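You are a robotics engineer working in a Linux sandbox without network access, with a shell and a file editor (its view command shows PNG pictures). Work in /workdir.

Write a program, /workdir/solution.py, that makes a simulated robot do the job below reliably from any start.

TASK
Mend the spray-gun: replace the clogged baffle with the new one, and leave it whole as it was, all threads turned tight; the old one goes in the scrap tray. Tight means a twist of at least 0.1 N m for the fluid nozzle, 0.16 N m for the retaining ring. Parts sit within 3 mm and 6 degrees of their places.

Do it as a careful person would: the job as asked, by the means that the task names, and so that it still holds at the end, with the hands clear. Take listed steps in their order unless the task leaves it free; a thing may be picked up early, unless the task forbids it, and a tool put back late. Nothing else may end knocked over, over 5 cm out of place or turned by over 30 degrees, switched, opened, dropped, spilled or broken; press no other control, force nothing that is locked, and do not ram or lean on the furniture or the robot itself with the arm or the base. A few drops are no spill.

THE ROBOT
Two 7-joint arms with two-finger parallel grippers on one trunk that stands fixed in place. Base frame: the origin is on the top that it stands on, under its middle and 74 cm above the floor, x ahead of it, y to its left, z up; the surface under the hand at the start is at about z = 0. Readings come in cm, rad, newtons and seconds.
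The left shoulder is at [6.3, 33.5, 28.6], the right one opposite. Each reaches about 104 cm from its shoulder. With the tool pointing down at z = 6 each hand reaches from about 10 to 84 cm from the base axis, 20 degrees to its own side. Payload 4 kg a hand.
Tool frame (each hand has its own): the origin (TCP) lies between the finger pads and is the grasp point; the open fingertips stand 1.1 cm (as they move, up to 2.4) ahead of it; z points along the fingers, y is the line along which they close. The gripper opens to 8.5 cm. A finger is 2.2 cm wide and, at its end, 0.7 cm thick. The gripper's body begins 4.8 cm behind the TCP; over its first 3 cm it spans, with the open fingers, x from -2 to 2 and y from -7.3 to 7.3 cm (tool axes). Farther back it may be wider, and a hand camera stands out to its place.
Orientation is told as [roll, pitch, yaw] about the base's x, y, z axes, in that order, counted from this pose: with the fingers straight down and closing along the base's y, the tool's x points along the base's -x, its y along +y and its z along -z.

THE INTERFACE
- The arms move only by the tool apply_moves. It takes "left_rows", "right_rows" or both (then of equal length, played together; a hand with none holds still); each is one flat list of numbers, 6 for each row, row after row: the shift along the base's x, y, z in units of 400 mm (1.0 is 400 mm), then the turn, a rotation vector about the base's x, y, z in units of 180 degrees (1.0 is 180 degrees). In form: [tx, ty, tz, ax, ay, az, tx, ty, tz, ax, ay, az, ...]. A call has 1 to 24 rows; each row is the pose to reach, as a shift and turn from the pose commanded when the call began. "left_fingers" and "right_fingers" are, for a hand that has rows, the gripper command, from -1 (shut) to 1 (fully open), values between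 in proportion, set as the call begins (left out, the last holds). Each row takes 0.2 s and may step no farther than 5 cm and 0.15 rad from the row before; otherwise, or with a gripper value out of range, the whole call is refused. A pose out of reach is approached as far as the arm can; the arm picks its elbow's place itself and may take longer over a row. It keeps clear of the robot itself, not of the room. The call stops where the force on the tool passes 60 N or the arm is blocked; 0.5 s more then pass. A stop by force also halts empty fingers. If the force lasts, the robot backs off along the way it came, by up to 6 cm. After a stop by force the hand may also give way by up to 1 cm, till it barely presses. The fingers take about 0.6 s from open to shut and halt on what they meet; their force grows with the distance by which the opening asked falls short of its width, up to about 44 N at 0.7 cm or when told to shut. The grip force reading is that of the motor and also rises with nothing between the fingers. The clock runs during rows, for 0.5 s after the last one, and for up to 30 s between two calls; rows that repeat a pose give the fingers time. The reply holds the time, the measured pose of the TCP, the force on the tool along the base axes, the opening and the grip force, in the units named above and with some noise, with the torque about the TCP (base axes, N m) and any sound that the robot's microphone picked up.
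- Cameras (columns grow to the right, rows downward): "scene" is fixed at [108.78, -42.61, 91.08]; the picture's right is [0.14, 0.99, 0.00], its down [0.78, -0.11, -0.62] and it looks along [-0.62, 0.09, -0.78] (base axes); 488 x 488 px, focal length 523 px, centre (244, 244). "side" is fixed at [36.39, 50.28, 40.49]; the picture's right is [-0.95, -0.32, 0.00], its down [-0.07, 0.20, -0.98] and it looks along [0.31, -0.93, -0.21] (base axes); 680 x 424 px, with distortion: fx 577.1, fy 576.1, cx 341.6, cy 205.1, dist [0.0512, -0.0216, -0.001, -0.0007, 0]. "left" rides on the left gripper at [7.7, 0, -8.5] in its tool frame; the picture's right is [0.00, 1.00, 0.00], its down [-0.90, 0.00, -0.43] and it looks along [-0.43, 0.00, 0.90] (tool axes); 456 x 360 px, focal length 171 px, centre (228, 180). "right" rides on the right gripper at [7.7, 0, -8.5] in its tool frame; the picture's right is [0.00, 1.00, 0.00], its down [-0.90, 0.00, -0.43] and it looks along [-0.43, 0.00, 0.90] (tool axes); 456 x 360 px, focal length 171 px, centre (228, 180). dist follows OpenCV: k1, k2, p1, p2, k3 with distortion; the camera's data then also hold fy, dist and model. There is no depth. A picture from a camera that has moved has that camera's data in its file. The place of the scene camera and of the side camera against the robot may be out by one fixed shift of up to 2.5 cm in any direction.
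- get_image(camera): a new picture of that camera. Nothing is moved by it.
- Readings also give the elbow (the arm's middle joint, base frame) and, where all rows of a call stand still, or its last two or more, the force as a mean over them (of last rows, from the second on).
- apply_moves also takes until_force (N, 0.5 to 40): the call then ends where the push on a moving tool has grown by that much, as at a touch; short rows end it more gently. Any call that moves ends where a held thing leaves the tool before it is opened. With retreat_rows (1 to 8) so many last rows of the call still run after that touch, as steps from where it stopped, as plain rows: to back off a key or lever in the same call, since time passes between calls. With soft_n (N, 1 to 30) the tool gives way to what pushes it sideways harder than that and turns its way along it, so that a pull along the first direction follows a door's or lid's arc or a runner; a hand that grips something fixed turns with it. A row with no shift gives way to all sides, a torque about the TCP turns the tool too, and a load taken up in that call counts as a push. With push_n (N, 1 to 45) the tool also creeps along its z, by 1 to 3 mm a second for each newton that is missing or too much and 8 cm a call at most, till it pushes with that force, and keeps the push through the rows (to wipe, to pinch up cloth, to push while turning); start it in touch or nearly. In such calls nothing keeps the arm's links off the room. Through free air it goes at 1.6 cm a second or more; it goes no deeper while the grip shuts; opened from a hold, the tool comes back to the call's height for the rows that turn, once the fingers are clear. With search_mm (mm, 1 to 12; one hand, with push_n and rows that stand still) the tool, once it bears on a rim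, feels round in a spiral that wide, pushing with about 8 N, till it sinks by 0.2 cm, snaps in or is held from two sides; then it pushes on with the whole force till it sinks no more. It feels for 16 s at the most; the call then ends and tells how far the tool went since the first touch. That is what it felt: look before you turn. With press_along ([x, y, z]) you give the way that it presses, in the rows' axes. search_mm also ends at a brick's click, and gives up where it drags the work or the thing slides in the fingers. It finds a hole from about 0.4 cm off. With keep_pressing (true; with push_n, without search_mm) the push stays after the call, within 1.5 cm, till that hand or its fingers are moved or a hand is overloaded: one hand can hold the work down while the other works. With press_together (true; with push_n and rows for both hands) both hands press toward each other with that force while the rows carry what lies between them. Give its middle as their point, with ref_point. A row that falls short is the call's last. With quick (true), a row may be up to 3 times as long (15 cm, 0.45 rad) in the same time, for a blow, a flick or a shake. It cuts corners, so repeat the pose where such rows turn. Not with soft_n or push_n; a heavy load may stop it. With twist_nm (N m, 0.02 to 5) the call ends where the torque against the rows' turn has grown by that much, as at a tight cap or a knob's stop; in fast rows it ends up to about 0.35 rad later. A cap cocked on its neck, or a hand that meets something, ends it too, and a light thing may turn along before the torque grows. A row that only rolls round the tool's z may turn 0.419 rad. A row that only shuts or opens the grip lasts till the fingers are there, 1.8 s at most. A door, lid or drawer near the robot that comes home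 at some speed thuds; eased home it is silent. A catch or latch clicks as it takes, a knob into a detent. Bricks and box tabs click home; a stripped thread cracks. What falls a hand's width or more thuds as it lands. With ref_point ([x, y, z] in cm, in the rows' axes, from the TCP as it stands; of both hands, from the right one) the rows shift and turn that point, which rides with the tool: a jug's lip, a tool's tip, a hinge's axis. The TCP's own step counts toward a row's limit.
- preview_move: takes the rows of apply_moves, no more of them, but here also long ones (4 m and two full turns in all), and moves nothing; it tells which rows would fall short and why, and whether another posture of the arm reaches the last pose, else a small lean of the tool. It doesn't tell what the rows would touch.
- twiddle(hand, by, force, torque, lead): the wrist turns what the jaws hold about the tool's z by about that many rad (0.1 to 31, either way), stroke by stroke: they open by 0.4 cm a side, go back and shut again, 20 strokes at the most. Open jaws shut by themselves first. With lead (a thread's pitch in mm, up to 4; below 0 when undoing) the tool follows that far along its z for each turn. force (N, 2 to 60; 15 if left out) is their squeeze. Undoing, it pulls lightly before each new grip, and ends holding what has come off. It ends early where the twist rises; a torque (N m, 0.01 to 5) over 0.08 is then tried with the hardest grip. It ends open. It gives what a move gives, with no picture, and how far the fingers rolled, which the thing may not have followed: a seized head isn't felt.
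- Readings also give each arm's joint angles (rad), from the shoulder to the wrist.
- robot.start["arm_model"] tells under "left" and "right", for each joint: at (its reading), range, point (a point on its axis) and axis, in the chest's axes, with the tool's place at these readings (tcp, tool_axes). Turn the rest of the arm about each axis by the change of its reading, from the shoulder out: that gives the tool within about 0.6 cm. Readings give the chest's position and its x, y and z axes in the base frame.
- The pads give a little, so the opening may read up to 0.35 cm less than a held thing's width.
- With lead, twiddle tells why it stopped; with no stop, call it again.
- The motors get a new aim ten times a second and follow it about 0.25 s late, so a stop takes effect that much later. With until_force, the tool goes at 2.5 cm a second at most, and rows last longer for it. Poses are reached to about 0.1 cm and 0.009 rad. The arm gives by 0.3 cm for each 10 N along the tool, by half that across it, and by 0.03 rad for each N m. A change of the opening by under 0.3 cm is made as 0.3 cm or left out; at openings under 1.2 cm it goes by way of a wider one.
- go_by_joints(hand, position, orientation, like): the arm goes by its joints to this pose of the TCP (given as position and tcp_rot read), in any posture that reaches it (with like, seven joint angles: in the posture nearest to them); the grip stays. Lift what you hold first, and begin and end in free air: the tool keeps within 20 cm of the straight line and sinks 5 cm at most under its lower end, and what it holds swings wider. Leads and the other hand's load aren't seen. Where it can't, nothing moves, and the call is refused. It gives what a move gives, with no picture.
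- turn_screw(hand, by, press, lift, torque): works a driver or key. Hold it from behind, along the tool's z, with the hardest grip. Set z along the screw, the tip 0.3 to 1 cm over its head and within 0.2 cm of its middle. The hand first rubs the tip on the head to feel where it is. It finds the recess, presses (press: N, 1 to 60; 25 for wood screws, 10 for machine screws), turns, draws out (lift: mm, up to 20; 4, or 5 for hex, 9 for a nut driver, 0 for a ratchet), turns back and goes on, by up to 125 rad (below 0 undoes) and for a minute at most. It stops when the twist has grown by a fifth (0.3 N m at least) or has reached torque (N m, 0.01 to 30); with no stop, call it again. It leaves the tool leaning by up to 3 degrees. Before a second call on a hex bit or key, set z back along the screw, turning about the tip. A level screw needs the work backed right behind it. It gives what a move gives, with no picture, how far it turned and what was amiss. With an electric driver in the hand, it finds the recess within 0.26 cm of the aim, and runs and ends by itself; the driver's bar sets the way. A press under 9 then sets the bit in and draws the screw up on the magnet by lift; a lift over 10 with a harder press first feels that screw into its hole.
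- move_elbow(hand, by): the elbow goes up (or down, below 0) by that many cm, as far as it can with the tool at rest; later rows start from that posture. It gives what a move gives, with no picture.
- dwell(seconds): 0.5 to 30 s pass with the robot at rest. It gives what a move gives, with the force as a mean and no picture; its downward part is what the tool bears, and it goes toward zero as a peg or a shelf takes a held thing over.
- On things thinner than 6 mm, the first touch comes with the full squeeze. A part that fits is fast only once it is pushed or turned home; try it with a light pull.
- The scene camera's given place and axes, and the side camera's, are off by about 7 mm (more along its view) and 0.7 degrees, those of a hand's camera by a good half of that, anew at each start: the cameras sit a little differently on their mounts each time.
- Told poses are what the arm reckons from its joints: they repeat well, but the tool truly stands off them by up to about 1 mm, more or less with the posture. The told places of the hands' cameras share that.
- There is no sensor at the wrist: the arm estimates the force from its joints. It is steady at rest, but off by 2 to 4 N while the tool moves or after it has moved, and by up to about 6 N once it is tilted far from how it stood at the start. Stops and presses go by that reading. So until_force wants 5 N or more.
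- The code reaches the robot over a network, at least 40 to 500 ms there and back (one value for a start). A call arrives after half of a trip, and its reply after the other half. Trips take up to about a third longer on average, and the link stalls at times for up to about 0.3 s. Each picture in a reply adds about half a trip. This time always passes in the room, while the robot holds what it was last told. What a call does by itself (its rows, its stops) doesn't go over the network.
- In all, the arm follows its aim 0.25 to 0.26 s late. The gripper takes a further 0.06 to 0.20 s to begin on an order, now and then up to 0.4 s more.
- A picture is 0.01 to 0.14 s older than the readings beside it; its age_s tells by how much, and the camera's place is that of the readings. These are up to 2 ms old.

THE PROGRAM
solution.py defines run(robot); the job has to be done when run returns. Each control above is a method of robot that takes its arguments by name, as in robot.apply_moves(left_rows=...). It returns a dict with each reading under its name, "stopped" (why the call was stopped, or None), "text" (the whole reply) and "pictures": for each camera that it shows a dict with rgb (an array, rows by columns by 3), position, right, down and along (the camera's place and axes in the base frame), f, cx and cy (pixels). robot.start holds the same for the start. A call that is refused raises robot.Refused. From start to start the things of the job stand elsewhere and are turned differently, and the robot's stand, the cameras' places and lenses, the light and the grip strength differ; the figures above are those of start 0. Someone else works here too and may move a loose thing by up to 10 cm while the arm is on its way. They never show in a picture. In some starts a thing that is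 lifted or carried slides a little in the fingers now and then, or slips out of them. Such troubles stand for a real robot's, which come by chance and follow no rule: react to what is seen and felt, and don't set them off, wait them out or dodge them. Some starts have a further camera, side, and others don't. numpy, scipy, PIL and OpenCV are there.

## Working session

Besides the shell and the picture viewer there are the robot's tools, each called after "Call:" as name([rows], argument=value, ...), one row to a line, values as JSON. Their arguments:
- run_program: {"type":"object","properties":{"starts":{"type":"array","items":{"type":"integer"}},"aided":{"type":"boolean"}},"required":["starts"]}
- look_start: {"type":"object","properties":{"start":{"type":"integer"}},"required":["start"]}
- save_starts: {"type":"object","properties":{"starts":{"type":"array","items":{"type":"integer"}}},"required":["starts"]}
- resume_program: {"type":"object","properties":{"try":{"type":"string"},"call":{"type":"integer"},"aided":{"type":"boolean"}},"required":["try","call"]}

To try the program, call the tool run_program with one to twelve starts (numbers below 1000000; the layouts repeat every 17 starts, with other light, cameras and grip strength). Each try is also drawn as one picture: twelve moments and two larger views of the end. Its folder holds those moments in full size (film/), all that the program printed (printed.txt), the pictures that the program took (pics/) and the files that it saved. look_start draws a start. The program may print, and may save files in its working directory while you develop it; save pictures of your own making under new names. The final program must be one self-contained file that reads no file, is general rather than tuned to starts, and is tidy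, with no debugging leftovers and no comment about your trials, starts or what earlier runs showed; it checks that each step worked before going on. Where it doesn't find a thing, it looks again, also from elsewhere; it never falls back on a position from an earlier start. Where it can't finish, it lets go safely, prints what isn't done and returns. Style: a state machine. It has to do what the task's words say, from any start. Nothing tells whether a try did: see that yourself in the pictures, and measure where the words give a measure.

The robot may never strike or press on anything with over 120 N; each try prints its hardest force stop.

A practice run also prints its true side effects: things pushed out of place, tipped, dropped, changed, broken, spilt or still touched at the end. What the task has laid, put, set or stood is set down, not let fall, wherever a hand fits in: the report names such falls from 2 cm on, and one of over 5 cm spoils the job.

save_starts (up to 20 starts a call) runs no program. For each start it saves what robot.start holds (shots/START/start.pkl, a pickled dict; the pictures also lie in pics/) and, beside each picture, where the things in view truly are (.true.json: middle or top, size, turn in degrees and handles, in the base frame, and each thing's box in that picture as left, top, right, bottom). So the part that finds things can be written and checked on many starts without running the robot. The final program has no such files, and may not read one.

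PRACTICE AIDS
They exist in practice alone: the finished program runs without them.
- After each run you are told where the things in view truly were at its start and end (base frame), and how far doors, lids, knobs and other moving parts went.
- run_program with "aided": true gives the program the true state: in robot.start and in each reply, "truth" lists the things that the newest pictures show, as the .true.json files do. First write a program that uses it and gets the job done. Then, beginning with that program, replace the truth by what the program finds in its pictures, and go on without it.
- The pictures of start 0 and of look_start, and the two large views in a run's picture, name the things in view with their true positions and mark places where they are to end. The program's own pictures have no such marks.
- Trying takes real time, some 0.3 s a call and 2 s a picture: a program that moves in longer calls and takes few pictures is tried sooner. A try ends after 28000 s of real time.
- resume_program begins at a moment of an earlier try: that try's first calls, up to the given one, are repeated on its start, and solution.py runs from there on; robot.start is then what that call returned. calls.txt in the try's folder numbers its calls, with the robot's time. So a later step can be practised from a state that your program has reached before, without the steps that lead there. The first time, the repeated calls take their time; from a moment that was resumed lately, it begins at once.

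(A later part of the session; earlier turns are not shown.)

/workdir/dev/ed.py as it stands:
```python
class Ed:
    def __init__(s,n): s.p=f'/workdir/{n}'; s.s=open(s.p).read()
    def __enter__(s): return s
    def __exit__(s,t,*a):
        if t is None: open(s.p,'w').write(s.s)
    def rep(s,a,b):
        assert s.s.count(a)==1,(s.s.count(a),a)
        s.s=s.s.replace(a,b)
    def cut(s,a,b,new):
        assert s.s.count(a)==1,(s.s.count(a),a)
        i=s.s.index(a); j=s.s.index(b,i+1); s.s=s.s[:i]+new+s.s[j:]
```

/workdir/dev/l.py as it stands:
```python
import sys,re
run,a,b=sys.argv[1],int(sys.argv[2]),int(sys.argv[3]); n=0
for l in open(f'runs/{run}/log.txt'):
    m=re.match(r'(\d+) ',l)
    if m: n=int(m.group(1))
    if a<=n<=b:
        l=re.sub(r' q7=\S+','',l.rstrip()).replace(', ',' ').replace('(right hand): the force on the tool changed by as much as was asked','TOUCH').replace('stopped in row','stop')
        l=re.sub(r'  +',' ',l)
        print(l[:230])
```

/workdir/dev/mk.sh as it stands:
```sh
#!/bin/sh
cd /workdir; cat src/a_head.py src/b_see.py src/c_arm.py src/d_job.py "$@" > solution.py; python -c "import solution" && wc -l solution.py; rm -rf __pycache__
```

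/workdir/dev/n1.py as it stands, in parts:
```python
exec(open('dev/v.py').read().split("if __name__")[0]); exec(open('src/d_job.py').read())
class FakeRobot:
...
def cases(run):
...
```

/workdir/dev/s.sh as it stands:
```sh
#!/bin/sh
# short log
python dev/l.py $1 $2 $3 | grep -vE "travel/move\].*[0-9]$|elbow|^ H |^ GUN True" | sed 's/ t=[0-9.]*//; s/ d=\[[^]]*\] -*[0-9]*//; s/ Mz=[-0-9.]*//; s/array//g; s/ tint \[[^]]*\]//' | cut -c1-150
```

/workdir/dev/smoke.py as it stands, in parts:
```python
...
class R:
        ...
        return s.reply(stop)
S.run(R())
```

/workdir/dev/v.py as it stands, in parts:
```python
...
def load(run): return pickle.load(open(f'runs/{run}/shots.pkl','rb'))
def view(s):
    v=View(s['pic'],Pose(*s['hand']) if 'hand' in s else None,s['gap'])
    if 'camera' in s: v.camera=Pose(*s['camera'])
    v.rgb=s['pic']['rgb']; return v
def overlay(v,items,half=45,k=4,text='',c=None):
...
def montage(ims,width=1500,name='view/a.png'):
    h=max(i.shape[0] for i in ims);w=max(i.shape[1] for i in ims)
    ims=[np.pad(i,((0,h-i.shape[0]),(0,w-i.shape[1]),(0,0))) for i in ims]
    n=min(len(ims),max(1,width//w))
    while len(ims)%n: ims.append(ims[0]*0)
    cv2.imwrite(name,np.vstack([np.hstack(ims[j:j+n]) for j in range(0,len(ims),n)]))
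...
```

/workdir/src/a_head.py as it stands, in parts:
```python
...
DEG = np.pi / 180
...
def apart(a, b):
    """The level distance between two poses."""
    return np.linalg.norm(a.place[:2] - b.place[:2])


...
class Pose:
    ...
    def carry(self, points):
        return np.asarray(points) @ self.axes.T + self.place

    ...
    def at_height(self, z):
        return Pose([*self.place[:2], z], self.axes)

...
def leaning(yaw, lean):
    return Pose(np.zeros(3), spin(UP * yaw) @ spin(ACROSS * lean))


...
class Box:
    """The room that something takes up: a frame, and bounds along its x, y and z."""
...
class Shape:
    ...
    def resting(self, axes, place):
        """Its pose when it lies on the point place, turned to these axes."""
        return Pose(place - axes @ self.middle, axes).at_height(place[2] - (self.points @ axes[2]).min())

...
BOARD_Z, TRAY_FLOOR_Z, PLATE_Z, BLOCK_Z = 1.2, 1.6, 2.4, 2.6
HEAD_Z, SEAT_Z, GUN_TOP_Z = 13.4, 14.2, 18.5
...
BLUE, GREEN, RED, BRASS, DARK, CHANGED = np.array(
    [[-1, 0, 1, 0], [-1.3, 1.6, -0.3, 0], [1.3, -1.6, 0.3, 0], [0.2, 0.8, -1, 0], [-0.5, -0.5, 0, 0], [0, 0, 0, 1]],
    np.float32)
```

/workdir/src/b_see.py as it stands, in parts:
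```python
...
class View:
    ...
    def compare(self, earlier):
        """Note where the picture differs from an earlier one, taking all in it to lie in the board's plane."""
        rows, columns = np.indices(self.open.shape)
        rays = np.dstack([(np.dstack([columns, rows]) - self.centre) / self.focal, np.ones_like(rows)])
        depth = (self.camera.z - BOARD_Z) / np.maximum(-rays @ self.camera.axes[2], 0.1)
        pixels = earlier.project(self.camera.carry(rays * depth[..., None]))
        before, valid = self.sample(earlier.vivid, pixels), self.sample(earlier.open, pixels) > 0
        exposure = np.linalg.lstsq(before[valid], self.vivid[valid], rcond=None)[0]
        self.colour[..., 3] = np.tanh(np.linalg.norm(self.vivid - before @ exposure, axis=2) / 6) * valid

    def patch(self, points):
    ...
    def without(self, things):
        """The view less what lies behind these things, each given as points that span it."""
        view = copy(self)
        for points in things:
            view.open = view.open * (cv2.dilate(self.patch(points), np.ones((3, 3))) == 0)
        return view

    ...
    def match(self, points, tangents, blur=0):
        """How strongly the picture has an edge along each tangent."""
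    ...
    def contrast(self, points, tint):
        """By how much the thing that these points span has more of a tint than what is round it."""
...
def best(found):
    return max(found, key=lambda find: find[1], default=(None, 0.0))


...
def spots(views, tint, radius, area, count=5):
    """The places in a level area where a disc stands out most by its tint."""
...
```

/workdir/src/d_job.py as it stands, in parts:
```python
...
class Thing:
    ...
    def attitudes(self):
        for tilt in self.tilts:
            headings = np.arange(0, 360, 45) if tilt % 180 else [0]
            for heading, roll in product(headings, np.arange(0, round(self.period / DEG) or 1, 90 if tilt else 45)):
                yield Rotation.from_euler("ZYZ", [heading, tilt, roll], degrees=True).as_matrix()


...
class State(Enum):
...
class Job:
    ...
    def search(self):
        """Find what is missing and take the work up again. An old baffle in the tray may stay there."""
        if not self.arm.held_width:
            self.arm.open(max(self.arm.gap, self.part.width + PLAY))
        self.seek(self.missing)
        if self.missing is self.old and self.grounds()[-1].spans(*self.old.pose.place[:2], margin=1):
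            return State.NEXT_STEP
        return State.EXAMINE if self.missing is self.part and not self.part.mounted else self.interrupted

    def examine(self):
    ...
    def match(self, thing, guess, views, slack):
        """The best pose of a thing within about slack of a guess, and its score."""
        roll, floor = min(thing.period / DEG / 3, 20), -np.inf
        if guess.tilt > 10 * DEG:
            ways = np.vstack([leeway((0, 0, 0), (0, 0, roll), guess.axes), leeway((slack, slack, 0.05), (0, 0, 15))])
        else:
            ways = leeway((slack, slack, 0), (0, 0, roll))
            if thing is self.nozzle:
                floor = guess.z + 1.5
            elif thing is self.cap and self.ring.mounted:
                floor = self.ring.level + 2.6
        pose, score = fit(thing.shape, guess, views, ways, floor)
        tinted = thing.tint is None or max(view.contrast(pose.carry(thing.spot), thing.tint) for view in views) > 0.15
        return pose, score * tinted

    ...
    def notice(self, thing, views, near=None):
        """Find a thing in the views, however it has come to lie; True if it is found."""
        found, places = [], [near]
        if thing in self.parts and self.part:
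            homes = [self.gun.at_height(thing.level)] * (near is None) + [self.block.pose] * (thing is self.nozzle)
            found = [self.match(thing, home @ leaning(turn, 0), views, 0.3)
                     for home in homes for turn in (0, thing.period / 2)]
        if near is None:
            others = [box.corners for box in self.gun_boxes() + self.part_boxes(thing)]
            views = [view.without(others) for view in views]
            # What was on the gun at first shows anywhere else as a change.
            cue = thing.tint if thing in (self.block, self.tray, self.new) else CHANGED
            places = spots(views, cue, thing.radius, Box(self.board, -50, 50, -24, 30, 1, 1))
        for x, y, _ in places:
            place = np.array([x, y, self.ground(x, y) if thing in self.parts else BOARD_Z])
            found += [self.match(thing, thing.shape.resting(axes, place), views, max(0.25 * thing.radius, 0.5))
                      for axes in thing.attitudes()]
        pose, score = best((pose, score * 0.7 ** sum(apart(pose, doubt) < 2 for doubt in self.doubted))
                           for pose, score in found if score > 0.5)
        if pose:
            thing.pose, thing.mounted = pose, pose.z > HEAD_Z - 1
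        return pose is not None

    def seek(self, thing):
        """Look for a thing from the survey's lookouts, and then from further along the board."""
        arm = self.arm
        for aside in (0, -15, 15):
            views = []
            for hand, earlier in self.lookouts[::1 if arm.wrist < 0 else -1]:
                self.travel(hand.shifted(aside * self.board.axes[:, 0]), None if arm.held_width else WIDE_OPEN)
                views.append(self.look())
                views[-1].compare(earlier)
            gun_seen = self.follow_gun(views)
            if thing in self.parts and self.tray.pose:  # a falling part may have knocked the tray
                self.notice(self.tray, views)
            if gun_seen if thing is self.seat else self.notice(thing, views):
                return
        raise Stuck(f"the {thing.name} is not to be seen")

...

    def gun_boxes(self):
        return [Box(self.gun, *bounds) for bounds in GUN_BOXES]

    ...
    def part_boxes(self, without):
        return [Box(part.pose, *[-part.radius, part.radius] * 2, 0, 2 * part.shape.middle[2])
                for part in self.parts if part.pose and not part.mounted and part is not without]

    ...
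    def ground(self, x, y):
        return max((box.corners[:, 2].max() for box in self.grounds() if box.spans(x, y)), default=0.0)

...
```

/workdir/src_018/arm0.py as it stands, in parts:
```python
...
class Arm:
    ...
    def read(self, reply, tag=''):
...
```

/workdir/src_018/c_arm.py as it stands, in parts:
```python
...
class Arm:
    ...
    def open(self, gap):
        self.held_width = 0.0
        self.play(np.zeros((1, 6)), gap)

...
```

```bash
cd /workdir && cat > dev/n2.py <<'EOF'
exec(open('dev/n1.py').read().split("if __name__=='__main__':\n    S=load('016")[0])
import sys
def opened(v):
    v.colour[...,3]=cv2.morphologyEx(v.colour[...,3].copy(),cv2.MORPH_OPEN,np.ones((3,3)))
for run in sys.argv[1:]:
    for i,n,tr,make in cases(run):
        if n['near'] is not None or n['thing'] in("scrap tray","nozzle's block","new baffle"): continue
        j,t,V=make()
        for v in V: opened(v)
        c=[]; m0=j.match
        def m(*a): r=m0(*a); c.append((r,a[2])); return r
        j.match=m; j.notice(t,V); top=[]
        for (p,sc),vv in sorted(c,key=lambda c:-c[0][1]):
            if sc>0.3 and all(np.linalg.norm(p.carry(t.shape.middle)-q.carry(t.shape.middle))>2 for q,*_ in top):
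                top.append((p,sc,np.array([v.contrast(p.carry(t.shape.points),CHANGED) for v in vv])))
        print(run[9:],i,t.name[:8],tr['centre'],tr['tilt'],'|',*[f"{'*' if np.linalg.norm(p.carry(t.shape.middle)-tr['centre'])<2 else ''}{sc:.2f},{np.sort(w)[-2:].mean():.2f},z{p.z:.0f}/{p.tilt/DEG:.0f}" for p,sc,w in top[:5]],flush=True)
EOF
(python dev/n2.py 018_start13 018_start14 018_start15 018_start16 018_start17 > /tmp/a.txt 2>&1 &  python dev/n2.py 018_start18 018_start19 018_start20 018_start21 018_start23 > /tmp/b.txt 2>&1; wait); cat /tmp/a.txt /tmp/b.txt
```

```text
13 38 fluid no [39.0, -27.5, 4.7] 0 | *0.98,0.73,z3/0 0.66,0.19,z13/0
13 52 air cap [68.9, -34.3, 2.9] 0 | *1.38,0.85,z1/0 0.87,0.86,z15/0
13 63 retainin [44.8, -18.9, 2.5] 0 | *2.46,0.88,z1/0
14 21 air cap [44.0, -46.6, 1.4] 97 | *0.93,0.88,z2/98 0.39,0.84,z15/0
15 21 air cap [53.8, -62.6, 1.4] 98 | *0.96,0.83,z3/180 *0.96,0.83,z2/98
15 29 air cap [58.9, -24.4, 2.6] 98 | *0.76,0.63,z4/180
15 37 air cap [58.9, -24.4, 2.9] 0 | *1.23,0.75,z1/0
15 52 clogged  [65.5, -40.3, 1.7] 0 | *1.27,0.66,z1/0 0.77,0.79,z14/0 0.59,0.66,z2/90 0.57,0.48,z2/90 0.50,0.67,z2/90
16 21 air cap [82.8, -43.0, 2.6] 98 | *1.48,0.84,z3/98 0.72,0.85,z4/180
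17 25 fluid no [58.5, -42.2, 2.0] 90 | 0.65,0.02,z1/0 *0.63,0.60,z2/90 0.44,0.19,z13/0 *0.34,0.66,z2/90
18 21 air cap [61.2, -31.9, 2.6] 98 | *0.81,0.75,z3/98 0.51,0.10,z2/98 0.37,0.11,z3/180
18 29 air cap [59.0, -24.3, 2.9] 0 | *1.54,0.84,z1/0 0.55,0.02,z0/0 0.51,0.17,z3/180 0.45,0.16,z2/98
18 40 fluid no [68.2, -38.4, 2.0] 90 | *0.89,0.73,z2/90 0.48,0.05,z1/0 0.36,0.11,z13/0
19 21 air cap [74.8, -47.9, 2.6] 98 | *0.97,0.80,z3/98
19 29 air cap [71.7, -39.8, 2.9] 0 | *1.33,0.82,z1/0
19 53 fluid no [38.8, -27.4, 4.7] 0 | *1.04,0.79,z3/0 0.63,0.19,z13/0
19 71 retainin [44.7, -18.9, 2.5] 0 | *2.42,0.88,z1/0
20 25 fluid no [58.1, -49.3, 2.0] 90 | 0.93,0.71,z1/0 *0.83,0.46,z2/90 0.61,0.02,z1/0 0.41,0.18,z13/0 0.36,0.50,z2/90
20 34 fluid no [56.7, -49.1, 2.0] 90 | 0.59,0.78,z1/0 *0.59,0.74,z2/90 0.58,0.02,z1/0 0.38,0.18,z13/0
20 42 fluid no [59.0, -24.4, 2.0] 90 | 0.64,0.76,z1/0 0.62,0.03,z1/0 *0.54,0.77,z2/90 0.36,0.21,z13/0
20 80 fluid no [39.7, -27.5, 3.3] 0 | *1.08,0.76,z1/0 0.64,0.74,z1/0 0.39,0.18,z13/0
21 25 fluid no [59.7, -35.3, 3.4] 90 | 0.70,0.03,z1/0 *0.49,0.50,z3/90 0.36,0.11,z13/0 0.35,0.39,z2/90
21 33 fluid no [58.7, -24.3, 2.0] 90 | *0.74,0.71,z2/90 0.67,0.02,z1/0 0.47,0.16,z2/90 0.42,0.14,z13/0
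21 39 fluid no [58.7, -24.3, 2.0] 90 | *0.73,0.65,z2/90 0.68,0.04,z1/0 0.65,0.04,z1/90 0.49,0.67,z1/90 0.46,0.26,z1/90
21 47 fluid no [39.6, -27.7, 3.3] 0 | *1.47,0.74,z1/0 0.53,0.82,z0/0 0.52,0.67,z1/90 0.48,0.24,z1/90 0.42,0.13,z13/0
21 58 clogged  [56.1, -28.3, 1.7] 0 | *1.35,0.57,z1/0 1.17,0.74,z14/0 0.85,0.76,z2/90 0.78,0.41,z3/90 0.70,0.47,z2/90
21 81 air cap [68.8, -34.1, 2.9] 0 | *1.67,0.83,z1/0 0.86,0.81,z15/0
23 29 clogged  [48.6, -50.2, 1.6] 90 | *1.12,0.49,z2/90 0.93,0.79,z14/0 0.76,0.19,z3/90
```

```bash
cd /workdir && cat > /tmp/e2.py <<'EOF'
exec(open('/workdir/dev/ed.py').read())
with Ed('src/b_see.py') as e:
    e.rep('''        self.colour[..., 3] = np.tanh(np.linalg.norm(self.vivid - before @ exposure, axis=2) / 6) * valid
''','''        change = np.tanh(np.linalg.norm(self.vivid - before @ exposure, axis=2) / 6) * valid
        self.colour[..., 3] = cv2.morphologyEx(change, cv2.MORPH_OPEN, np.ones((3, 3)))
''')
with Ed('src/d_job.py') as e:
    e.rep('''            if thing is self.nozzle:
                floor''','''            if thing is self.nozzle and min(apart(guess, self.gun), apart(guess, self.block.pose)) < 0.5:
                floor''')
    e.cut('''        found, places = [], [near]
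''','''    def seek(''','''        found, places, cue = [], [near], thing.tint
        if thing in self.parts and self.part:
            homes = [self.gun.at_height(thing.level)] * (near is None) + [self.block.pose] * (thing is self.nozzle)
            found = [self.match(thing, home @ leaning(turn, 0), views, 0.3)
                     for home in homes for turn in (0, thing.period / 2)]
        if near is None:
            if thing in self.parts and thing is not self.new:   # it was on the gun when the lookouts saw the board
                cue = CHANGED
            others = [box.corners for box in self.gun_boxes() + self.part_boxes(thing)]
            views = [view.without(others) for view in views]
            places = spots(views, cue, thing.radius, Box(self.board, -50, 50, -24, 30, 1, 1))
        for x, y, _ in places:
            place = np.array([x, y, self.ground(x, y) if thing in self.parts else BOARD_Z])
            found += [self.match(thing, thing.shape.resting(axes, place), views, max(0.25 * thing.radius, 0.5))
                      for axes in thing.attitudes()]
        pose, _ = best((pose, score * self.trust(thing, pose, views, cue)) for pose, score in found if score > 0.45)
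        if pose:
            thing.pose, thing.mounted = pose, pose.z > HEAD_Z - 1
        return pose is not None

    def trust(self, thing, pose, views, cue):
        """How far a match is to be believed. The gun's bare top has rims much like those of a part."""
        trust = 0.7 ** sum(apart(pose, doubt) < 2 for doubt in self.doubted)
        if pose.z > HEAD_Z - 1:
            return 0.4 * trust
        if cue is CHANGED:
            return trust * np.mean(sorted(view.contrast(pose.carry(thing.spot), cue) for view in views)[-2:])
        return trust

''')
EOF
python /tmp/e2.py && dev/mk.sh && cat > dev/n2.py <<'EOF'
exec(open('dev/n1.py').read().split("if __name__=='__main__':\n    S=load('016")[0])
import sys
for run in sys.argv[1:]:
    out=[]
    for i,n,tr,make in cases(run):
        if n['thing'] in("scrap tray","nozzle's block") or i<12: continue
        j,t,V=make(); r=j.notice(t,V,n['near']); p=t.pose
        d=np.linalg.norm(p.carry(t.shape.middle)-tr['centre'])
        out.append(f"{i}{'n' if n['near'] is not None else ''}:{t.name[:3]} {d:.1f}"+('' if r else ' NONE')+(f" tilt {p.tilt/DEG:.0f}/{tr['tilt']}" if abs(p.tilt/DEG-tr['tilt'])>8 else ''))
    print(run,*out,sep=' | ',flush=True)
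EOF
(python dev/n2.py 018_start13 018_start14 018_start15 018_start16 018_start17 018_start18 018_start23 > /tmp/a.txt 2>&1 &  python dev/n2.py  018_start19 018_start20 018_start21  > /tmp/b.txt 2>&1; wait); cat /tmp/a.txt /tmp/b.txt
```

```text
1314 solution.py
018_start13 | 38:flu 0.2 | 39n:flu 1.7 | 52:air 0.1 | 53n:air 0.1 | 63:ret 0.1 | 64n:ret 0.0
018_start14 | 21:air 0.2 | 22n:air 0.2
018_start15 | 21:air 1.5 | 22n:air 0.3 | 29:air 0.8 tilt 180/98 | 30n:air 0.6 | 37:air 0.1 | 38n:air 0.1 | 52:clo 0.0 | 53n:clo 0.0 | 64:new 0.1 | 65n:new 0.1
018_start16 | 21:air 0.2
018_start17 | 25:flu 1.2
018_start18 | 21:air 0.2 | 22n:air 0.2 | 29:air 0.1 | 30n:air 0.1 | 40:flu 0.2
018_start23 | 29:clo 0.2 | 30n:clo 0.1
018_start19 | 21:air 0.2 | 22n:air 0.1 | 29:air 0.2 | 30n:air 0.1 | 53:flu 0.1 | 54n:flu 0.1 | 71:ret 0.1 | 72n:ret 0.0
018_start20 | 25:flu 3.7 tilt 0/90 | 26n:flu 1.3 | 34:flu 1.6 tilt 0/90 | 35n:flu 0.1 | 42:flu 23.2 tilt 0/90 | 43n:flu 0.2 | 80:flu 0.0 | 81n:flu 1.5
018_start21 | 25:flu 0.6 | 26n:flu 0.2 | 33:flu 0.2 | 34n:flu 48.6 | 39:flu 0.2 | 40n:flu 0.1 | 47:flu 0.3 | 48n:flu 0.1 | 58:clo 0.1 | 59n:clo 0.1 | 81:air 0.2 | 82n:air 0.1
```

```bash
cd /workdir && (timeout 550 python dev/smoke.py > /tmp/a.txt 2>&1 & timeout 550 python dev/smoke.py drop > /tmp/b.txt 2>&1; wait); tail -5 /tmp/a.txt /tmp/b.txt
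```

```text
tail: option used in invalid context -- 5
```

```bash
cd /workdir && tail -n 5 /tmp/a.txt; tail -n 5 /tmp/b.txt; cat > dev/n3.py <<'EOF'
exec(open('dev/n1.py').read().split("if __name__=='__main__':\n    S=load('016")[0])
import sys
ims=[]
for a in sys.argv[1:]:
    run,idx=a.split(':'); idx=list(map(int,idx.split(',')))
    for i,n,tr,make in cases(run):
        if i not in idx or n['thing']=='scrap tray': continue
        j,t,V=make(); c=[]; m0=j.match
        def m(*a): r=m0(*a); c.append((r,a[2])); return r
        j.match=m; j.notice(t,V,n['near']); top=[]
        for (p,sc),vv in sorted(c,key=lambda c:-c[0][1]):
            if sc>0.3 and all(np.linalg.norm(p.place-q.place)>1 for q,*_ in top): top.append((p,sc,j.trust(t,p,vv,CHANGED if n['near'] is None else None)))
        print(run[9:],i,t.name[:8],tr['centre'],tr['tilt'],'|',*[f"{sc:.2f}*{w:.2f}@{p.carry(t.shape.middle).round(1)}/{p.tilt/DEG:.0f}" for p,sc,w in top[:5]],flush=True)
        for v in V: ims.append(overlay(v,[(t.shape,t.pose)],30,4,f'{run[9:]}:{i}'))
montage(ims)
EOF
python dev/n3.py 018_start13:39 018_start20:25,42,81 018_start21:34
```

```text
Done: the new baffle is in, both threads are tight and the old baffle is in the tray.
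Done: the new baffle is in, both threads are tight and the old baffle is in the tray.
13 39 fluid no [39.0, -27.5, 4.7] 0 | 0.93*1.00@[ 38.1 -27.4   3.3]/0 0.86*1.00@[ 38.8 -27.5   4.7]/0 0.75*1.00@[ 38.3 -27.5   3.5]/90 0.63*1.00@[ 37.6 -27.3   3.5]/90 0.54*1.00@[ 38.2 -27.1   3.5]/90
20 25 fluid no [58.1, -49.3, 2.0] 90 | 0.92*0.71@[ 60.2 -52.1   3.3]/0 0.83*0.46@[ 58.4 -49.3   2.1]/90 0.77*0.73@[ 60.4 -51.2   2.1]/90 0.73*0.70@[ 59.1 -52.1   2.1]/90 0.63*0.76@[ 60.3 -51.5   2.1]/90
20 42 fluid no [59.0, -24.4, 2.0] 90 | 0.62*0.76@[ 62.9 -47.2   3.3]/0 0.62*0.03@[ 40.2 -27.9   3.3]/0 0.54*0.77@[ 59.1 -24.4   2.1]/90 0.48*0.76@[ 58.1 -23.8   2.1]/90 0.46*0.79@[ 63.5 -47.7   2.1]/90
20 81 fluid no [39.7, -27.5, 3.3] 0 | 1.12*1.00@[ 40.4 -27.5   4.7]/0 1.10*1.00@[ 39.8 -27.5   3.3]/0 0.54*1.00@[ 39.6 -27.3   3.5]/90 0.53*1.00@[ 39.6 -27.8   3.5]/90 0.51*1.00@[ 39.2 -27.9   3.5]/90
21 34 fluid no [58.7, -24.3, 2.0] 90 | 0.52*1.00@[ 50.2 -72.2   0.8]/90 0.47*1.00@[ 52.  -71.3   0.9]/90 0.47*1.00@[ 50.7 -71.1   0.9]/90 0.35*1.00@[ 51.5 -72.4   0.8]/90
```

View /workdir/view/a.png

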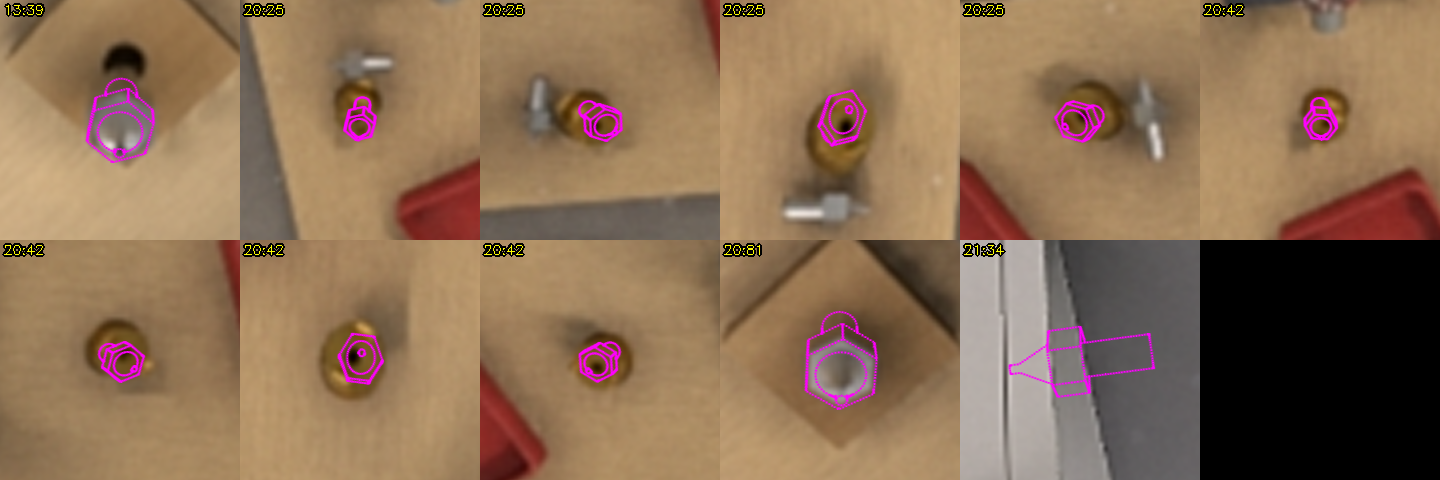

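```bash
cd /workdir && cat > /tmp/e3.py <<'EOF'
exec(open('/workdir/dev/ed.py').read())
with Ed('src/d_job.py') as e:
    e.rep('''min(apart(guess, self.gun), apart(guess, self.block.pose)) < 0.5:''','''self.at_home(guess):''')
    e.cut('''        if thing in self.parts and self.part:
            homes''','''            if thing in self.parts and thing is not self.new''','''        if near is None:
            if thing in self.parts and self.part:
                homes = [self.gun.at_height(thing.level)] + [self.block.pose] * (thing is self.nozzle)
                found = [self.match(thing, home @ leaning(turn, 0), views, 0.3)
                         for home in homes for turn in (0, thing.period / 2)]
''')
    e.rep('''        return State.EXAMINE if self.missing is self.part and not self.part.mounted else self.interrupted
''','''        return State.EXAMINE if self.missing is self.part and not self.at_home(self.part.pose) else self.interrupted
''')
    e.rep('''    def gun_boxes(self):''','''    def at_home(self, pose):
        """Whether a pose is on the gun's axis or in the block's hole."""
        return min(apart(pose, self.gun), apart(pose, self.block.pose)) < 0.5

    def gun_boxes(self):''')
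EOF
python /tmp/e3.py && dev/mk.sh && (timeout 550 python dev/smoke.py > /tmp/a.txt 2>&1 & timeout 550 python dev/smoke.py drop > /tmp/b.txt 2>&1; wait); tail -n 5 /tmp/a.txt /tmp/b.txt; dev/mk.sh dev/wrap.py
```

```text
1318 solution.py
==> /tmp/a.txt <==
Done: the new baffle is in, both threads are tight and the old baffle is in the tray.

==> /tmp/b.txt <==
Done: the new baffle is in, both threads are tight and the old baffle is in the tray.
1422 solution.py
```

Call:
run_program(starts=[28,29,30,31,32,33,34,35,36,37,38,39], aided=true)

```text
start 28: the program ran to its end; ended at 684 s after 285 calls; force stops 0; side effects: none; picture: runs/019_start28/film.png
truly, at the start (base frame, cm): new baffle middle [74.0, -42.3, 1.7], turned -40.0 degrees; air cap middle [54.1, -37.1, 16.8], turned 135.0 degrees; retaining ring middle [54.1, -37.1, 14.7], turned 135.0 degrees; gun scrap top [67.9, -57.2, 1.6], turned 135.0 degrees; leaflet middle [35.8, -60.2, 13.3], turned 145.0 degrees; clamped spray gun middle [51.2, -34.2, 7.7], turned 135.0 degrees
truly, at the end (base frame, cm): new baffle middle [54.1, -37.2, 14.7], turned -44.0 degrees; air cap middle [54.2, -37.2, 16.8], turned 136.0 degrees; retaining ring middle [54.1, -37.2, 14.7], turned 123.0 degrees; clogged baffle middle [67.8, -57.6, 2.1], turned 135.0 degrees; gun scrap top [67.9, -57.3, 1.6], turned 135.0 degrees; clamped spray gun middle [51.2, -34.3, 7.7], turned 135.0 degrees; spray gun work board middle [55.5, -33.6, 1.3], turned 135.0 degrees; leaflet middle [35.8, -60.2, 13.3], turned 145.0 degrees; scrap tray middle [67.9, -57.3, 2.5], turned 135.0 degrees
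Done: the new baffle is in, both threads are tight and the old baffle is in the tray.
fin0 sur4 | uns29 par44 | par59 | uns74 res97 | scr113 | mou131 | mou148 | tig160 | mou210 | mou225 | ali233 | tig240 | ins278 real 1949
{'new baffl': ([54.1, -37.2, 14.7], -44.0, 0), 'fluid noz': ([54.1, -37.2, 15.4], 118.0, 0), 'clogged b': ([67.8, -57.6, 2.1], 135.0, 0)}

start 29: the simulator could not run this start; take another

start 30: the program ran to its end; ended at 596 s after 289 calls; force stops 0; side effects: none; picture: runs/019_start30/film.png
truly, at the start (base frame, cm): new baffle middle [56.1, -48.0, 1.7], turned -136.0 degrees; air cap middle [54.1, -37.1, 16.8], turned 135.0 degrees; retaining ring middle [54.1, -37.1, 14.7], turned 135.0 degrees; gun scrap top [72.7, -48.1, 1.6], turned 151.0 degrees; clamped spray gun middle [51.2, -34.2, 7.7], turned 135.0 degrees; leaflet middle [37.5, -57.7, 13.3], turned 141.0 degrees
truly, at the end (base frame, cm): new baffle middle [54.1, -37.1, 14.7], turned -30.0 degrees; air cap middle [54.1, -37.2, 16.8], turned 132.0 degrees; retaining ring middle [54.1, -37.2, 14.7], turned 124.0 degrees; clogged baffle middle [72.9, -48.0, 2.1], turned 150.0 degrees; gun scrap top [72.7, -48.1, 1.6], turned 151.0 degrees; clamped spray gun middle [51.2, -34.2, 7.7], turned 135.0 degrees; spray gun work board middle [55.5, -33.6, 1.3], turned 135.0 degrees; leaflet middle [37.5, -57.7, 13.3], turned 141.0 degrees; scrap tray middle [72.7, -48.1, 2.5], turned 151.0 degrees
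Done: the new baffle is in, both threads are tight and the old baffle is in the tray.
fin0 sur4 | uns29 par44 | par59 | uns74 res97 | scr113 | mou131 | mou147 | tig160 | mou212 | mou227 | ali239 | tig247 | ins282 real 1895
{'new baffl': ([54.1, -37.1, 14.7], -30.0, 0), 'fluid noz': ([54.1, -37.2, 15.4], 118.0, 0), 'clogged b': ([72.9, -48.0, 2.1], 150.0, 0)}

start 31: the simulator could not run this start; take another

start 32: the simulator could not run this start; take another

start 33: the program ran to its end; ended at 714 s after 285 calls; force stops 0; side effects: none; picture: runs/019_start33/film.png
truly, at the start (base frame, cm): new baffle middle [72.9, -35.7, 1.7], turned 64.0 degrees; air cap middle [54.1, -37.1, 16.8], turned 135.0 degrees; retaining ring middle [54.1, -37.1, 14.7], turned 135.0 degrees; gun scrap top [70.2, -53.0, 1.6], turned 46.0 degrees; leaflet middle [37.6, -61.6, 13.3], turned 125.0 degrees; clamped spray gun middle [51.2, -34.2, 7.7], turned 135.0 degrees
truly, at the end (base frame, cm): new baffle middle [54.3, -37.1, 14.7], turned 64.0 degrees; air cap middle [54.3, -37.1, 16.8], turned 134.0 degrees; retaining ring middle [54.3, -37.1, 14.7], turned 124.0 degrees; clogged baffle middle [70.4, -53.1, 2.1], turned 45.0 degrees; gun scrap top [70.3, -53.0, 1.6], turned 46.0 degrees; clamped spray gun middle [51.3, -34.2, 7.7], turned 135.0 degrees; spray gun work board middle [55.6, -33.6, 1.3], turned 135.0 degrees; leaflet middle [37.6, -61.6, 13.3], turned 125.0 degrees; scrap tray middle [70.3, -53.0, 2.5], turned 46.0 degrees
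Done: the new baffle is in, both threads are tight and the old baffle is in the tray.
fin0 sur4 | uns29 par44 | par59 | uns74 res97 | scr113 | mou131 | mou147 | tig160 | mou214 | mou229 | ali237 | tig244 | ins278 real 2034
{'new baffl': ([54.3, -37.1, 14.7], 64.0, 0), 'fluid noz': ([54.3, -37.1, 15.4], 108.0, 0), 'clogged b': ([70.4, -53.1, 2.1], 45.0, 0)}

start 34: the simulator could not run this start; take another

start 35: the program ran to its end; ended at 589 s after 284 calls; force stops 0; side effects: none; picture: runs/019_start35/film.png
truly, at the start (base frame, cm): new baffle middle [71.4, -38.4, 1.7], turned 161.0 degrees; air cap middle [54.1, -37.1, 16.8], turned 135.0 degrees; retaining ring middle [54.1, -37.1, 14.7], turned 135.0 degrees; gun scrap top [63.8, -50.5, 1.6], turned 133.0 degrees; leaflet middle [33.8, -51.0, 13.3], turned 134.0 degrees; clamped spray gun middle [51.2, -34.2, 7.7], turned 135.0 degrees
truly, at the end (base frame, cm): new baffle middle [54.2, -37.1, 14.7], turned 165.0 degrees; air cap middle [54.2, -37.1, 16.8], turned 136.0 degrees; retaining ring middle [54.2, -37.1, 14.7], turned 124.0 degrees; clogged baffle middle [63.8, -50.7, 2.1], turned 135.0 degrees; gun scrap top [63.8, -50.5, 1.6], turned 133.0 degrees; clamped spray gun middle [51.3, -34.2, 7.7], turned 135.0 degrees; spray gun work board middle [55.6, -33.6, 1.3], turned 135.0 degrees; leaflet middle [33.8, -51.0, 13.3], turned 134.0 degrees; scrap tray middle [63.8, -50.5, 2.5], turned 133.0 degrees
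Done: the new baffle is in, both threads are tight and the old baffle is in the tray.
fin0 sur4 | uns30 par45 | par60 | uns75 res98 | scr114 | mou132 | mou149 | tig161 | mou213 | mou228 | ali236 | tig243 | ins277 real 1869
{'new baffl': ([54.2, -37.1, 14.7], 165.0, 0), 'fluid noz': ([54.2, -37.1, 15.4], 114.0, 0), 'clogged b': ([63.8, -50.7, 2.1], 135.0, 0)}

start 36: the program ran to its end; ended at 714 s after 292 calls; force stops 0; side effects: none; picture: runs/019_start36/film.png
truly, at the start (base frame, cm): new baffle middle [66.0, -33.9, 1.7], turned 16.0 degrees; air cap middle [54.1, -37.1, 16.8], turned 135.0 degrees; retaining ring middle [54.1, -37.1, 14.7], turned 135.0 degrees; gun scrap top [67.9, -57.3, 1.6], turned 135.0 degrees; leaflet middle [39.3, -61.3, 13.3], turned 140.0 degrees; clamped spray gun middle [51.2, -34.2, 7.7], turned 135.0 degrees
truly, at the end (base frame, cm): new baffle middle [54.1, -37.1, 14.7], turned 13.0 degrees; air cap middle [54.2, -37.1, 16.8], turned 134.0 degrees; retaining ring middle [54.2, -37.1, 14.7], turned 123.0 degrees; clogged baffle middle [68.0, -57.2, 2.1], turned 135.0 degrees; gun scrap top [67.9, -57.3, 1.6], turned 135.0 degrees; clamped spray gun middle [51.3, -34.2, 7.7], turned 135.0 degrees; spray gun work board middle [55.5, -33.6, 1.3], turned 135.0 degrees; leaflet middle [39.3, -61.3, 13.3], turned 140.0 degrees; scrap tray middle [67.9, -57.3, 2.5], turned 135.0 degrees
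Done: the new baffle is in, both threads are tight and the old baffle is in the tray.
fin0 sur4 | uns29 par44 | par60 | uns75 res98 | scr114 | mou132 | mou148 | tig161 | mou221 | mou236 | ali244 | tig251 | ins285 real 2058
{'new baffl': ([54.1, -37.1, 14.7], 13.0, 0), 'fluid noz': ([54.2, -37.1, 15.4], 92.0, 0), 'clogged b': ([68.0, -57.2, 2.1], 135.0, 0)}

start 37: the program ran to its end; ended at 810 s after 338 calls; force stops 0; side effects: none; picture: runs/019_start37/film.png
truly, at the start (base frame, cm): new baffle middle [72.5, -37.1, 1.7], turned -102.0 degrees; air cap middle [54.1, -37.1, 16.8], turned 135.0 degrees; retaining ring middle [54.1, -37.1, 14.7], turned 135.0 degrees; gun scrap top [72.3, -53.1, 1.6], turned 67.0 degrees; leaflet middle [32.8, -54.0, 13.3], turned 136.0 degrees; clamped spray gun middle [51.2, -34.2, 7.7], turned 135.0 degrees
truly, at the end (base frame, cm): new baffle middle [54.1, -37.2, 14.7], turned -116.0 degrees; air cap middle [54.1, -37.2, 16.8], turned 135.0 degrees; retaining ring middle [54.1, -37.2, 14.7], turned 123.0 degrees; clogged baffle middle [72.6, -53.3, 2.1], turned 77.0 degrees; gun scrap top [72.4, -53.1, 1.6], turned 67.0 degrees; clamped spray gun middle [51.2, -34.3, 7.7], turned 135.0 degrees; spray gun work board middle [55.5, -33.6, 1.3], turned 135.0 degrees; leaflet middle [32.8, -54.0, 13.3], turned 136.0 degrees; scrap tray middle [72.4, -53.1, 2.5], turned 67.0 degrees
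Done: the new baffle is in, both threads are tight and the old baffle is in the tray.
fin0 sur4 | uns29 par44 | par60 | uns76 res99 | scr115 | mou133 | mou149 | tig163 | sea213 exa223 par233 sea241 exa252 mou262 | mou277 | ali285 | tig292 | ins331 real 2200
{'new baffl': ([54.1, -37.2, 14.7], -116.0, 0), 'fluid noz': ([54.1, -37.2, 15.4], 110.0, 0), 'clogged b': ([72.6, -53.3, 2.1], 77.0, 0)}

start 38: the simulator could not run this start; take another

start 39: the simulator could not run this start; take another
```

```bash
cd /workdir; ls -d runs/019*; ls runs/019_start29 runs/019_start28 2>&1 | head -30; df -h /workdir | tail -1; du -sh runs; free -g | head -2; dev/s.sh 019_start37 205 262
```

```text
runs/019_start28
runs/019_start29
runs/019_start30
runs/019_start31
runs/019_start32
runs/019_start33
runs/019_start34
runs/019_start35
runs/019_start36
runs/019_start37
runs/019_start38
runs/019_start39
runs/019_start28:
calls.txt
film
film.png
log.txt
pics
printed.txt
shots.pkl
solution.py

runs/019_start29:
log.txt
pics
printed.txt
solution.py
/dev/vda        252G  4.1G   78G   6% /
2.7G	runs
               total        used        free      shared  buff/cache   available
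Mem:               3           0           3           0           0           3
205 [tighten/wind/roll] p=[54.18 -37.23 17.7] e=[ 0.1 0. 85.2] F=[-0.8 0.4 1.4] gap=1.67
206 [tighten/wind/roll] p=[54.16 -37.21 17.69] e=[ 0.1 -0.1 81.7] F=[-1.2 1.3 -0.4] gap=1.67
207 [tighten/wind/roll] p=[54.15 -37.21 17.69] e=[ 0.1 -0.1 78.2] F=[-1.5 0.3 0.8] gap=1.67
208 [tighten/let_go/open] p=[54.15 -37.21 17.69] e=[ 0.1 -0.1 77.6] F=[-0.8 1.4 1.2] gap=3.23
209 pic 39 right
 SIGHT fluid nozzle True score 1.60 [ 54.19 -37.08 15.39] yaw 170.6 tilt 0 true [54.2 -37.2 15.4] yaw 110.0 tilt 0
== NEXT_STEP fluid nozzle
== GRIP air cap
212 [grip/travel/descend] p=[60.48 -49.9 8.79] e=[ 0.2 -0.1 -118.3] F=[0.1 -0.5 2.1] gap=4.25
 MOVED air cap [60.5 -49.9 2.9] 151.0 -> [56.7 -46.2 2.9] 153.0 tilt 0
213 pic 40 right
 SIGHT air cap False score 0.00 [ 60.59 -50.24 2.81] yaw 150.7 tilt 0 true [56.7 -46.2 2.9] yaw 153.0 tilt 0
== SEARCH air cap
214 [search/open] p=[60.5 -49.91 8.84] e=[ 0.3 -0.1 -118.4] F=[0.2 -0.5 2.1] gap=4.25
217 pic 41 right
219 pic 42 right
221 pic 43 right
223 pic 44 right
 NOTICE scrap tray True (([ 72.54 -53.2 2.45]) ([0. 0. 1.])) true [72.4 -53.1 2.5] yaw 67.0 tilt 0 2s
 CANDS 2.02@[ 72.5 -53.2 2.4]/0 1.08@[ 74.2 -52.5 2.4]/0 0.64@[ 87.2 -32.9 2.4]/0 0.56@[ 86.2 -34.2 2.4]/0
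 NOTICE air cap True (([ 56.77 -46.25 2.81]) ([0. 0. 1.])) true [56.7 -46.2 2.9] yaw 153.0 tilt 0 25s
 CANDS 1.50@[ 56.8 -46.2 2.8]/0 1.33@[ 56.6 -46. 2.7]/180 0.87@[ 54. -37. 16.8]/0 0.67@[ 56.1 -45.3 2.6]/98
== EXAMINE air cap
226 [examine/travel/descend] p=[54.92 -48.09 9.9] e=[ -0.2 19.9 -135. ] F=[0.4 0.5 1.8] gap=4.28
227 pic 45 right
 NOTICE air cap True (([ 56.79 -46.21 2.81]) ([0. 0. 1.])) true [56.7 -46.2 2.9] yaw 153.0 tilt 0 2s
 CANDS 1.64@[ 56.8 -46.2 2.8]/0 1.30@[ 56.8 -46.3 2.8]/180 0.75@[ 56.3 -45. 2.6]/98 0.55@[ 56.6 -46. 2.6]/98
== GRIP air cap
228 [grip/travel/descend] p=[56.49 -46.74 9.18] e=[ 0.3 20.1 -121. ] F=[0.7 0.4 0.4] gap=4.28
229 pic 46 right
 SIGHT air cap True score 1.68 [ 56.74 -46.25 2.81] yaw 153.6 tilt 0 true [56.7 -46.2 2.9] yaw 153.0 tilt 0
230 [grip/descend] p=[56.44 -46.78 4.68] e=[ -0.1 20.2 -116.4] F=[0.9 -0.3 3.0] gap=4.28
231 pic 47 right
 SIGHT air cap True score 1.61 [ 56.76 -46.21 2.81] yaw 152.7 tilt 0 true [56.7 -46.2 2.9] yaw 153.0 tilt 0
232 [grip/close] p=[56.46 -46.78 4.72] e=[ -0.1 20.1 -116.4] F=[0.7 -1.0 2.9] gap=2.69
== LIFT air cap
233 [lift] p=[56.43 -46.81 6.8] e=[ 0. 20.1 -116.4] F=[0.5 -1.5 -0.5] gap=2.69
== PARK air cap
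237 [park/travel/descend] p=[60.22 -50.47 16.76] e=[ -0.1 20. -120.1] F=[-0.1 -1.7 1.0] gap=2.69
238 pic 48 right
 HOLD mid [ 0.14 0.02 -2.1 ] lean -20 yaw -90.1 score 1.78
239 [park/set_down/descend] p=[60.12 -50.4 5.95] e=[ -0.1 19.9 -120. ] F=[0.9 -1.1 3.1] gap=2.69
240 [park/set_down/touch] p=[60.17 -50.45 4.73] e=[ -0.1 19.9 -120. ] F=[-1.0 -1.1 -0.2] gap=2.69 stop 8 TOUCH; the
241 [park/set_down/let_go/open] p=[60.18 -50.44 4.72] e=[ -0.1 19.9 -120. ] F=[-0.9 -1.0 -0.4] gap=4.28
== SEARCH air cap
242 [search/open] p=[60.18 -50.45 4.72] e=[ -0.1 19.9 -120. ] F=[-0.9 -1.1 -0.4] gap=4.28
246 pic 49 right
248 pic 50 right
250 pic 51 right
252 pic 52 right
 NOTICE scrap tray True (([ 72.55 -53.2 2.45]) ([0. 0. 1.])) true [72.4 -53.1 2.5] yaw 67.0 tilt 0 2s
 CANDS 2.02@[ 72.5 -53.2 2.4]/0 1.07@[ 74.2 -52.4 2.4]/0 0.60@[ 86.8 -33. 2.4]/0 0.57@[ 85.6 -34.2 2.4]/0
 NOTICE air cap True (([ 60.51 -49.92 2.81]) ([0. 0. 1.])) true [60.5 -49.9 2.9] yaw 149.0 tilt 0 26s
 CANDS 1.48@[ 60.5 -49.9 2.8]/0 1.11@[ 60.1 -49.5 2.7]/180 0.84@[ 54. -37. 16.8]/0 0.65@[ 60.6 -50.3 2.6]/98
== EXAMINE air cap
255 [examine/travel/descend] p=[60.52 -49.94 10.38] e=[ 0.1 0.1 -135.4] F=[-1.4 -0.3 -0.2] gap=4.32
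256 pic 53 right
 NOTICE air cap True (([ 60.48 -49.89 2.81]) ([0. 0. 1.])) true [60.5 -49.9 2.9] yaw 149.0 tilt 0 2s
 CANDS 1.86@[ 60.5 -49.9 2.8]/0 1.12@[ 61. -49.4 2.8]/180 0.83@[ 60.5 -50.2 2.6]/98 0.68@[ 60.3 -50.1 2.6]/98
== GRIP air cap
257 [grip/travel/descend] p=[60.39 -49.91 8.8] e=[ 0.1 0.1 -121.5] F=[1.1 -1.4 -0.3] gap=4.32
258 pic 54 right
 SIGHT air cap True score 1.94 [ 60.48 -49.88 2.81] yaw -31.8 tilt 0 true [60.5 -49.9 2.9] yaw 149.0 tilt 0
259 [grip/descend] p=[60.5 -49.87 4.31] e=[ 0.1 0.1 -121.6] F=[0.0 -1.3 0.2] gap=4.32
260 pic 55 right
 SIGHT air cap True score 2.10 [ 60.49 -49.92 2.81] yaw -30.9 tilt 0 true [60.5 -49.9 2.9] yaw 149.0 tilt 0
261 [grip/close] p=[60.52 -49.87 4.36] e=[ 0.1 0.1 -121.6] F=[-0.1 -1.3 0.4] gap=2.69
== LIFT air cap
262 [lift] p=[60.47 -49.89 6.4] e=[ 0.2 0.2 -121.6] F=[0.3 -0.9 0.3] gap=2.69
== MOUNT air cap
```

```bash
cd /workdir && for s in 29 31 32 34 38 39; do echo "-- $s: $(ls runs/019_start$s/pics | wc -l) pics, log $(wc -l < runs/019_start$s/log.txt) lines, $(stat -c %y runs/019_start$s/log.txt | cut -c12-19); last pic $(ls -t runs/019_start$s/pics | head -1) $(stat -c %y runs/019_start$s/pics/$(ls -t runs/019_start$s/pics | head -1) | cut -c12-19)"; cat runs/019_start$s/printed.txt; tail -n 2 runs/019_start$s/log.txt | cut -c1-200; done; stat -c %y runs/019_start28/solution.py runs/019_start28/log.txt
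```

```text
-- 29: 32 pics, log 0 lines, 04:40:51; last pic 000_left.json 00:00:00
-- 31: 32 pics, log 0 lines, 04:40:52; last pic 000_left.json 00:00:00
-- 32: 32 pics, log 0 lines, 04:41:25; last pic 000_left.json 00:00:00
-- 34: 32 pics, log 0 lines, 04:40:50; last pic 000_left.json 00:00:00
-- 38: 32 pics, log 0 lines, 04:40:47; last pic 000_left.json 00:00:00
-- 39: 32 pics, log 0 lines, 04:41:19; last pic 000_left.json 00:00:00
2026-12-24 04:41:25.158688536 +0000
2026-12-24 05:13:58.414706618 +0000
```

```bash
cd /workdir && for s in 29 31 32 34 38 39 28; do echo "-- $s:" $(ls runs/019_start$s/pics | grep png | sed 's/.png//' | tr '\n' ' '); done; grep -c . runs/019_start28/calls.txt; sed -n 1,40p runs/019_start28/calls.txt | cut -c1-90
```

```text
-- 29: 000_left 000_right 000_scene 000_side 001_left 002_right 003_scene 008_right 011_right 013_right 016_right 018_right 021_right 023_right 026_right 028_right
-- 31: 000_left 000_right 000_scene 000_side 001_left 002_right 003_scene 008_right 011_right 013_right 016_right 018_right 021_right 023_right 026_right 028_right
-- 32: 000_left 000_right 000_scene 000_side 001_left 002_right 003_scene 008_right 011_right 013_right 016_right 018_right 021_right 023_right 026_right 028_right
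-- 34: 000_left 000_right 000_scene 000_side 001_left 002_right 003_scene 008_right 011_right 013_right 016_right 018_right 021_right 023_right 026_right 028_right
-- 38: 000_left 000_right 000_scene 000_side 001_left 002_right 003_scene 008_right 011_right 013_right 016_right 018_right 021_right 023_right 026_right 028_right
-- 39: 000_left 000_right 000_scene 000_side 001_left 002_right 003_scene 011_right 014_right 016_right 019_right 021_right 024_right 026_right 029_right 031_right
-- 28: 000_left 000_right 000_scene 000_side 001_left 002_right 003_scene 008_right 011_right 013_right 016_right 018_right 021_right 023_right 026_right 028_right 033_right 035_right 064_right 069_right 073_right 075_right 082_right 087_right 092_right 094_right 128_right 132_right 136_right 139_right 145_right 148_right 152_right 157_right 159_right 165_right 170_right 174_right 176_right 183_right 187_right 189_right 191_right 238_right 243_right 245_right 250_right 254_right 259_right 261_right 266_right 271_right 273_right 276_right 278_right 319_right 323_right 325_right 326_scene
285
1 0.2 s get_image
2 0.7 s get_image
3 1.2 s get_image
4 13.1 s apply_moves
5 15.5 s apply_moves
6 16.6 s move_elbow
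7 16.9 s get_image
8 23.2 s apply_moves
9 23.5 s get_image
10 27.2 s apply_moves
11 27.6 s get_image
12 31.3 s apply_moves
13 31.5 s get_image
14 33.5 s apply_moves
15 33.7 s get_image
16 37.4 s apply_moves
17 37.9 s get_image
18 41.4 s apply_moves
19 42.0 s get_image
20 47.1 s apply_moves
21 48.0 s get_image
22 50.6 s apply_moves
23 51.2 s get_image
24 53.7 s apply_moves
25 85.7 s apply_moves
26 86.7 s get_image
27 89.8 s apply_moves
28 90.2 s get_image
29 92.4 s apply_moves
30 97.9 s apply_moves
31 99.9 s apply_moves
32 105.1 s apply_moves
33 107.6 s apply_moves
34 112.8 s apply_moves
35 115.0 s apply_moves
36 120.2 s apply_moves
37 122.7 s apply_moves
38 127.9 s apply_moves
39 129.7 s apply_moves
40 134.8 s apply_moves
```

```bash
cd /workdir && (dmesg 2>/dev/null | grep -iE "killed process|out of memory" | tail -8 | cut -c1-200); free -m | head -3; dev/mk.sh; cat >> /tmp/mem.py <<'EOF'
import resource,sys
exec(open('/workdir/dev/smoke.py').read().replace("S.run(R())",""))
print('before',resource.getrusage(resource.RUSAGE_SELF).ru_maxrss//1024)
S.run(R())
print('peak',resource.getrusage(resource.RUSAGE_SELF).ru_maxrss//1024)
EOF
time python /tmp/mem.py
```

```text
               total        used        free      shared  buff/cache   available
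Mem:            3984         348        3486          13         374        3636
Swap:              0           0           0
1318 solution.py
before 118
Done: the new baffle is in, both threads are tight and the old baffle is in the tray.
peak 407
real	0m43.205s
user	0m42.999s
sys	0m0.544s
```

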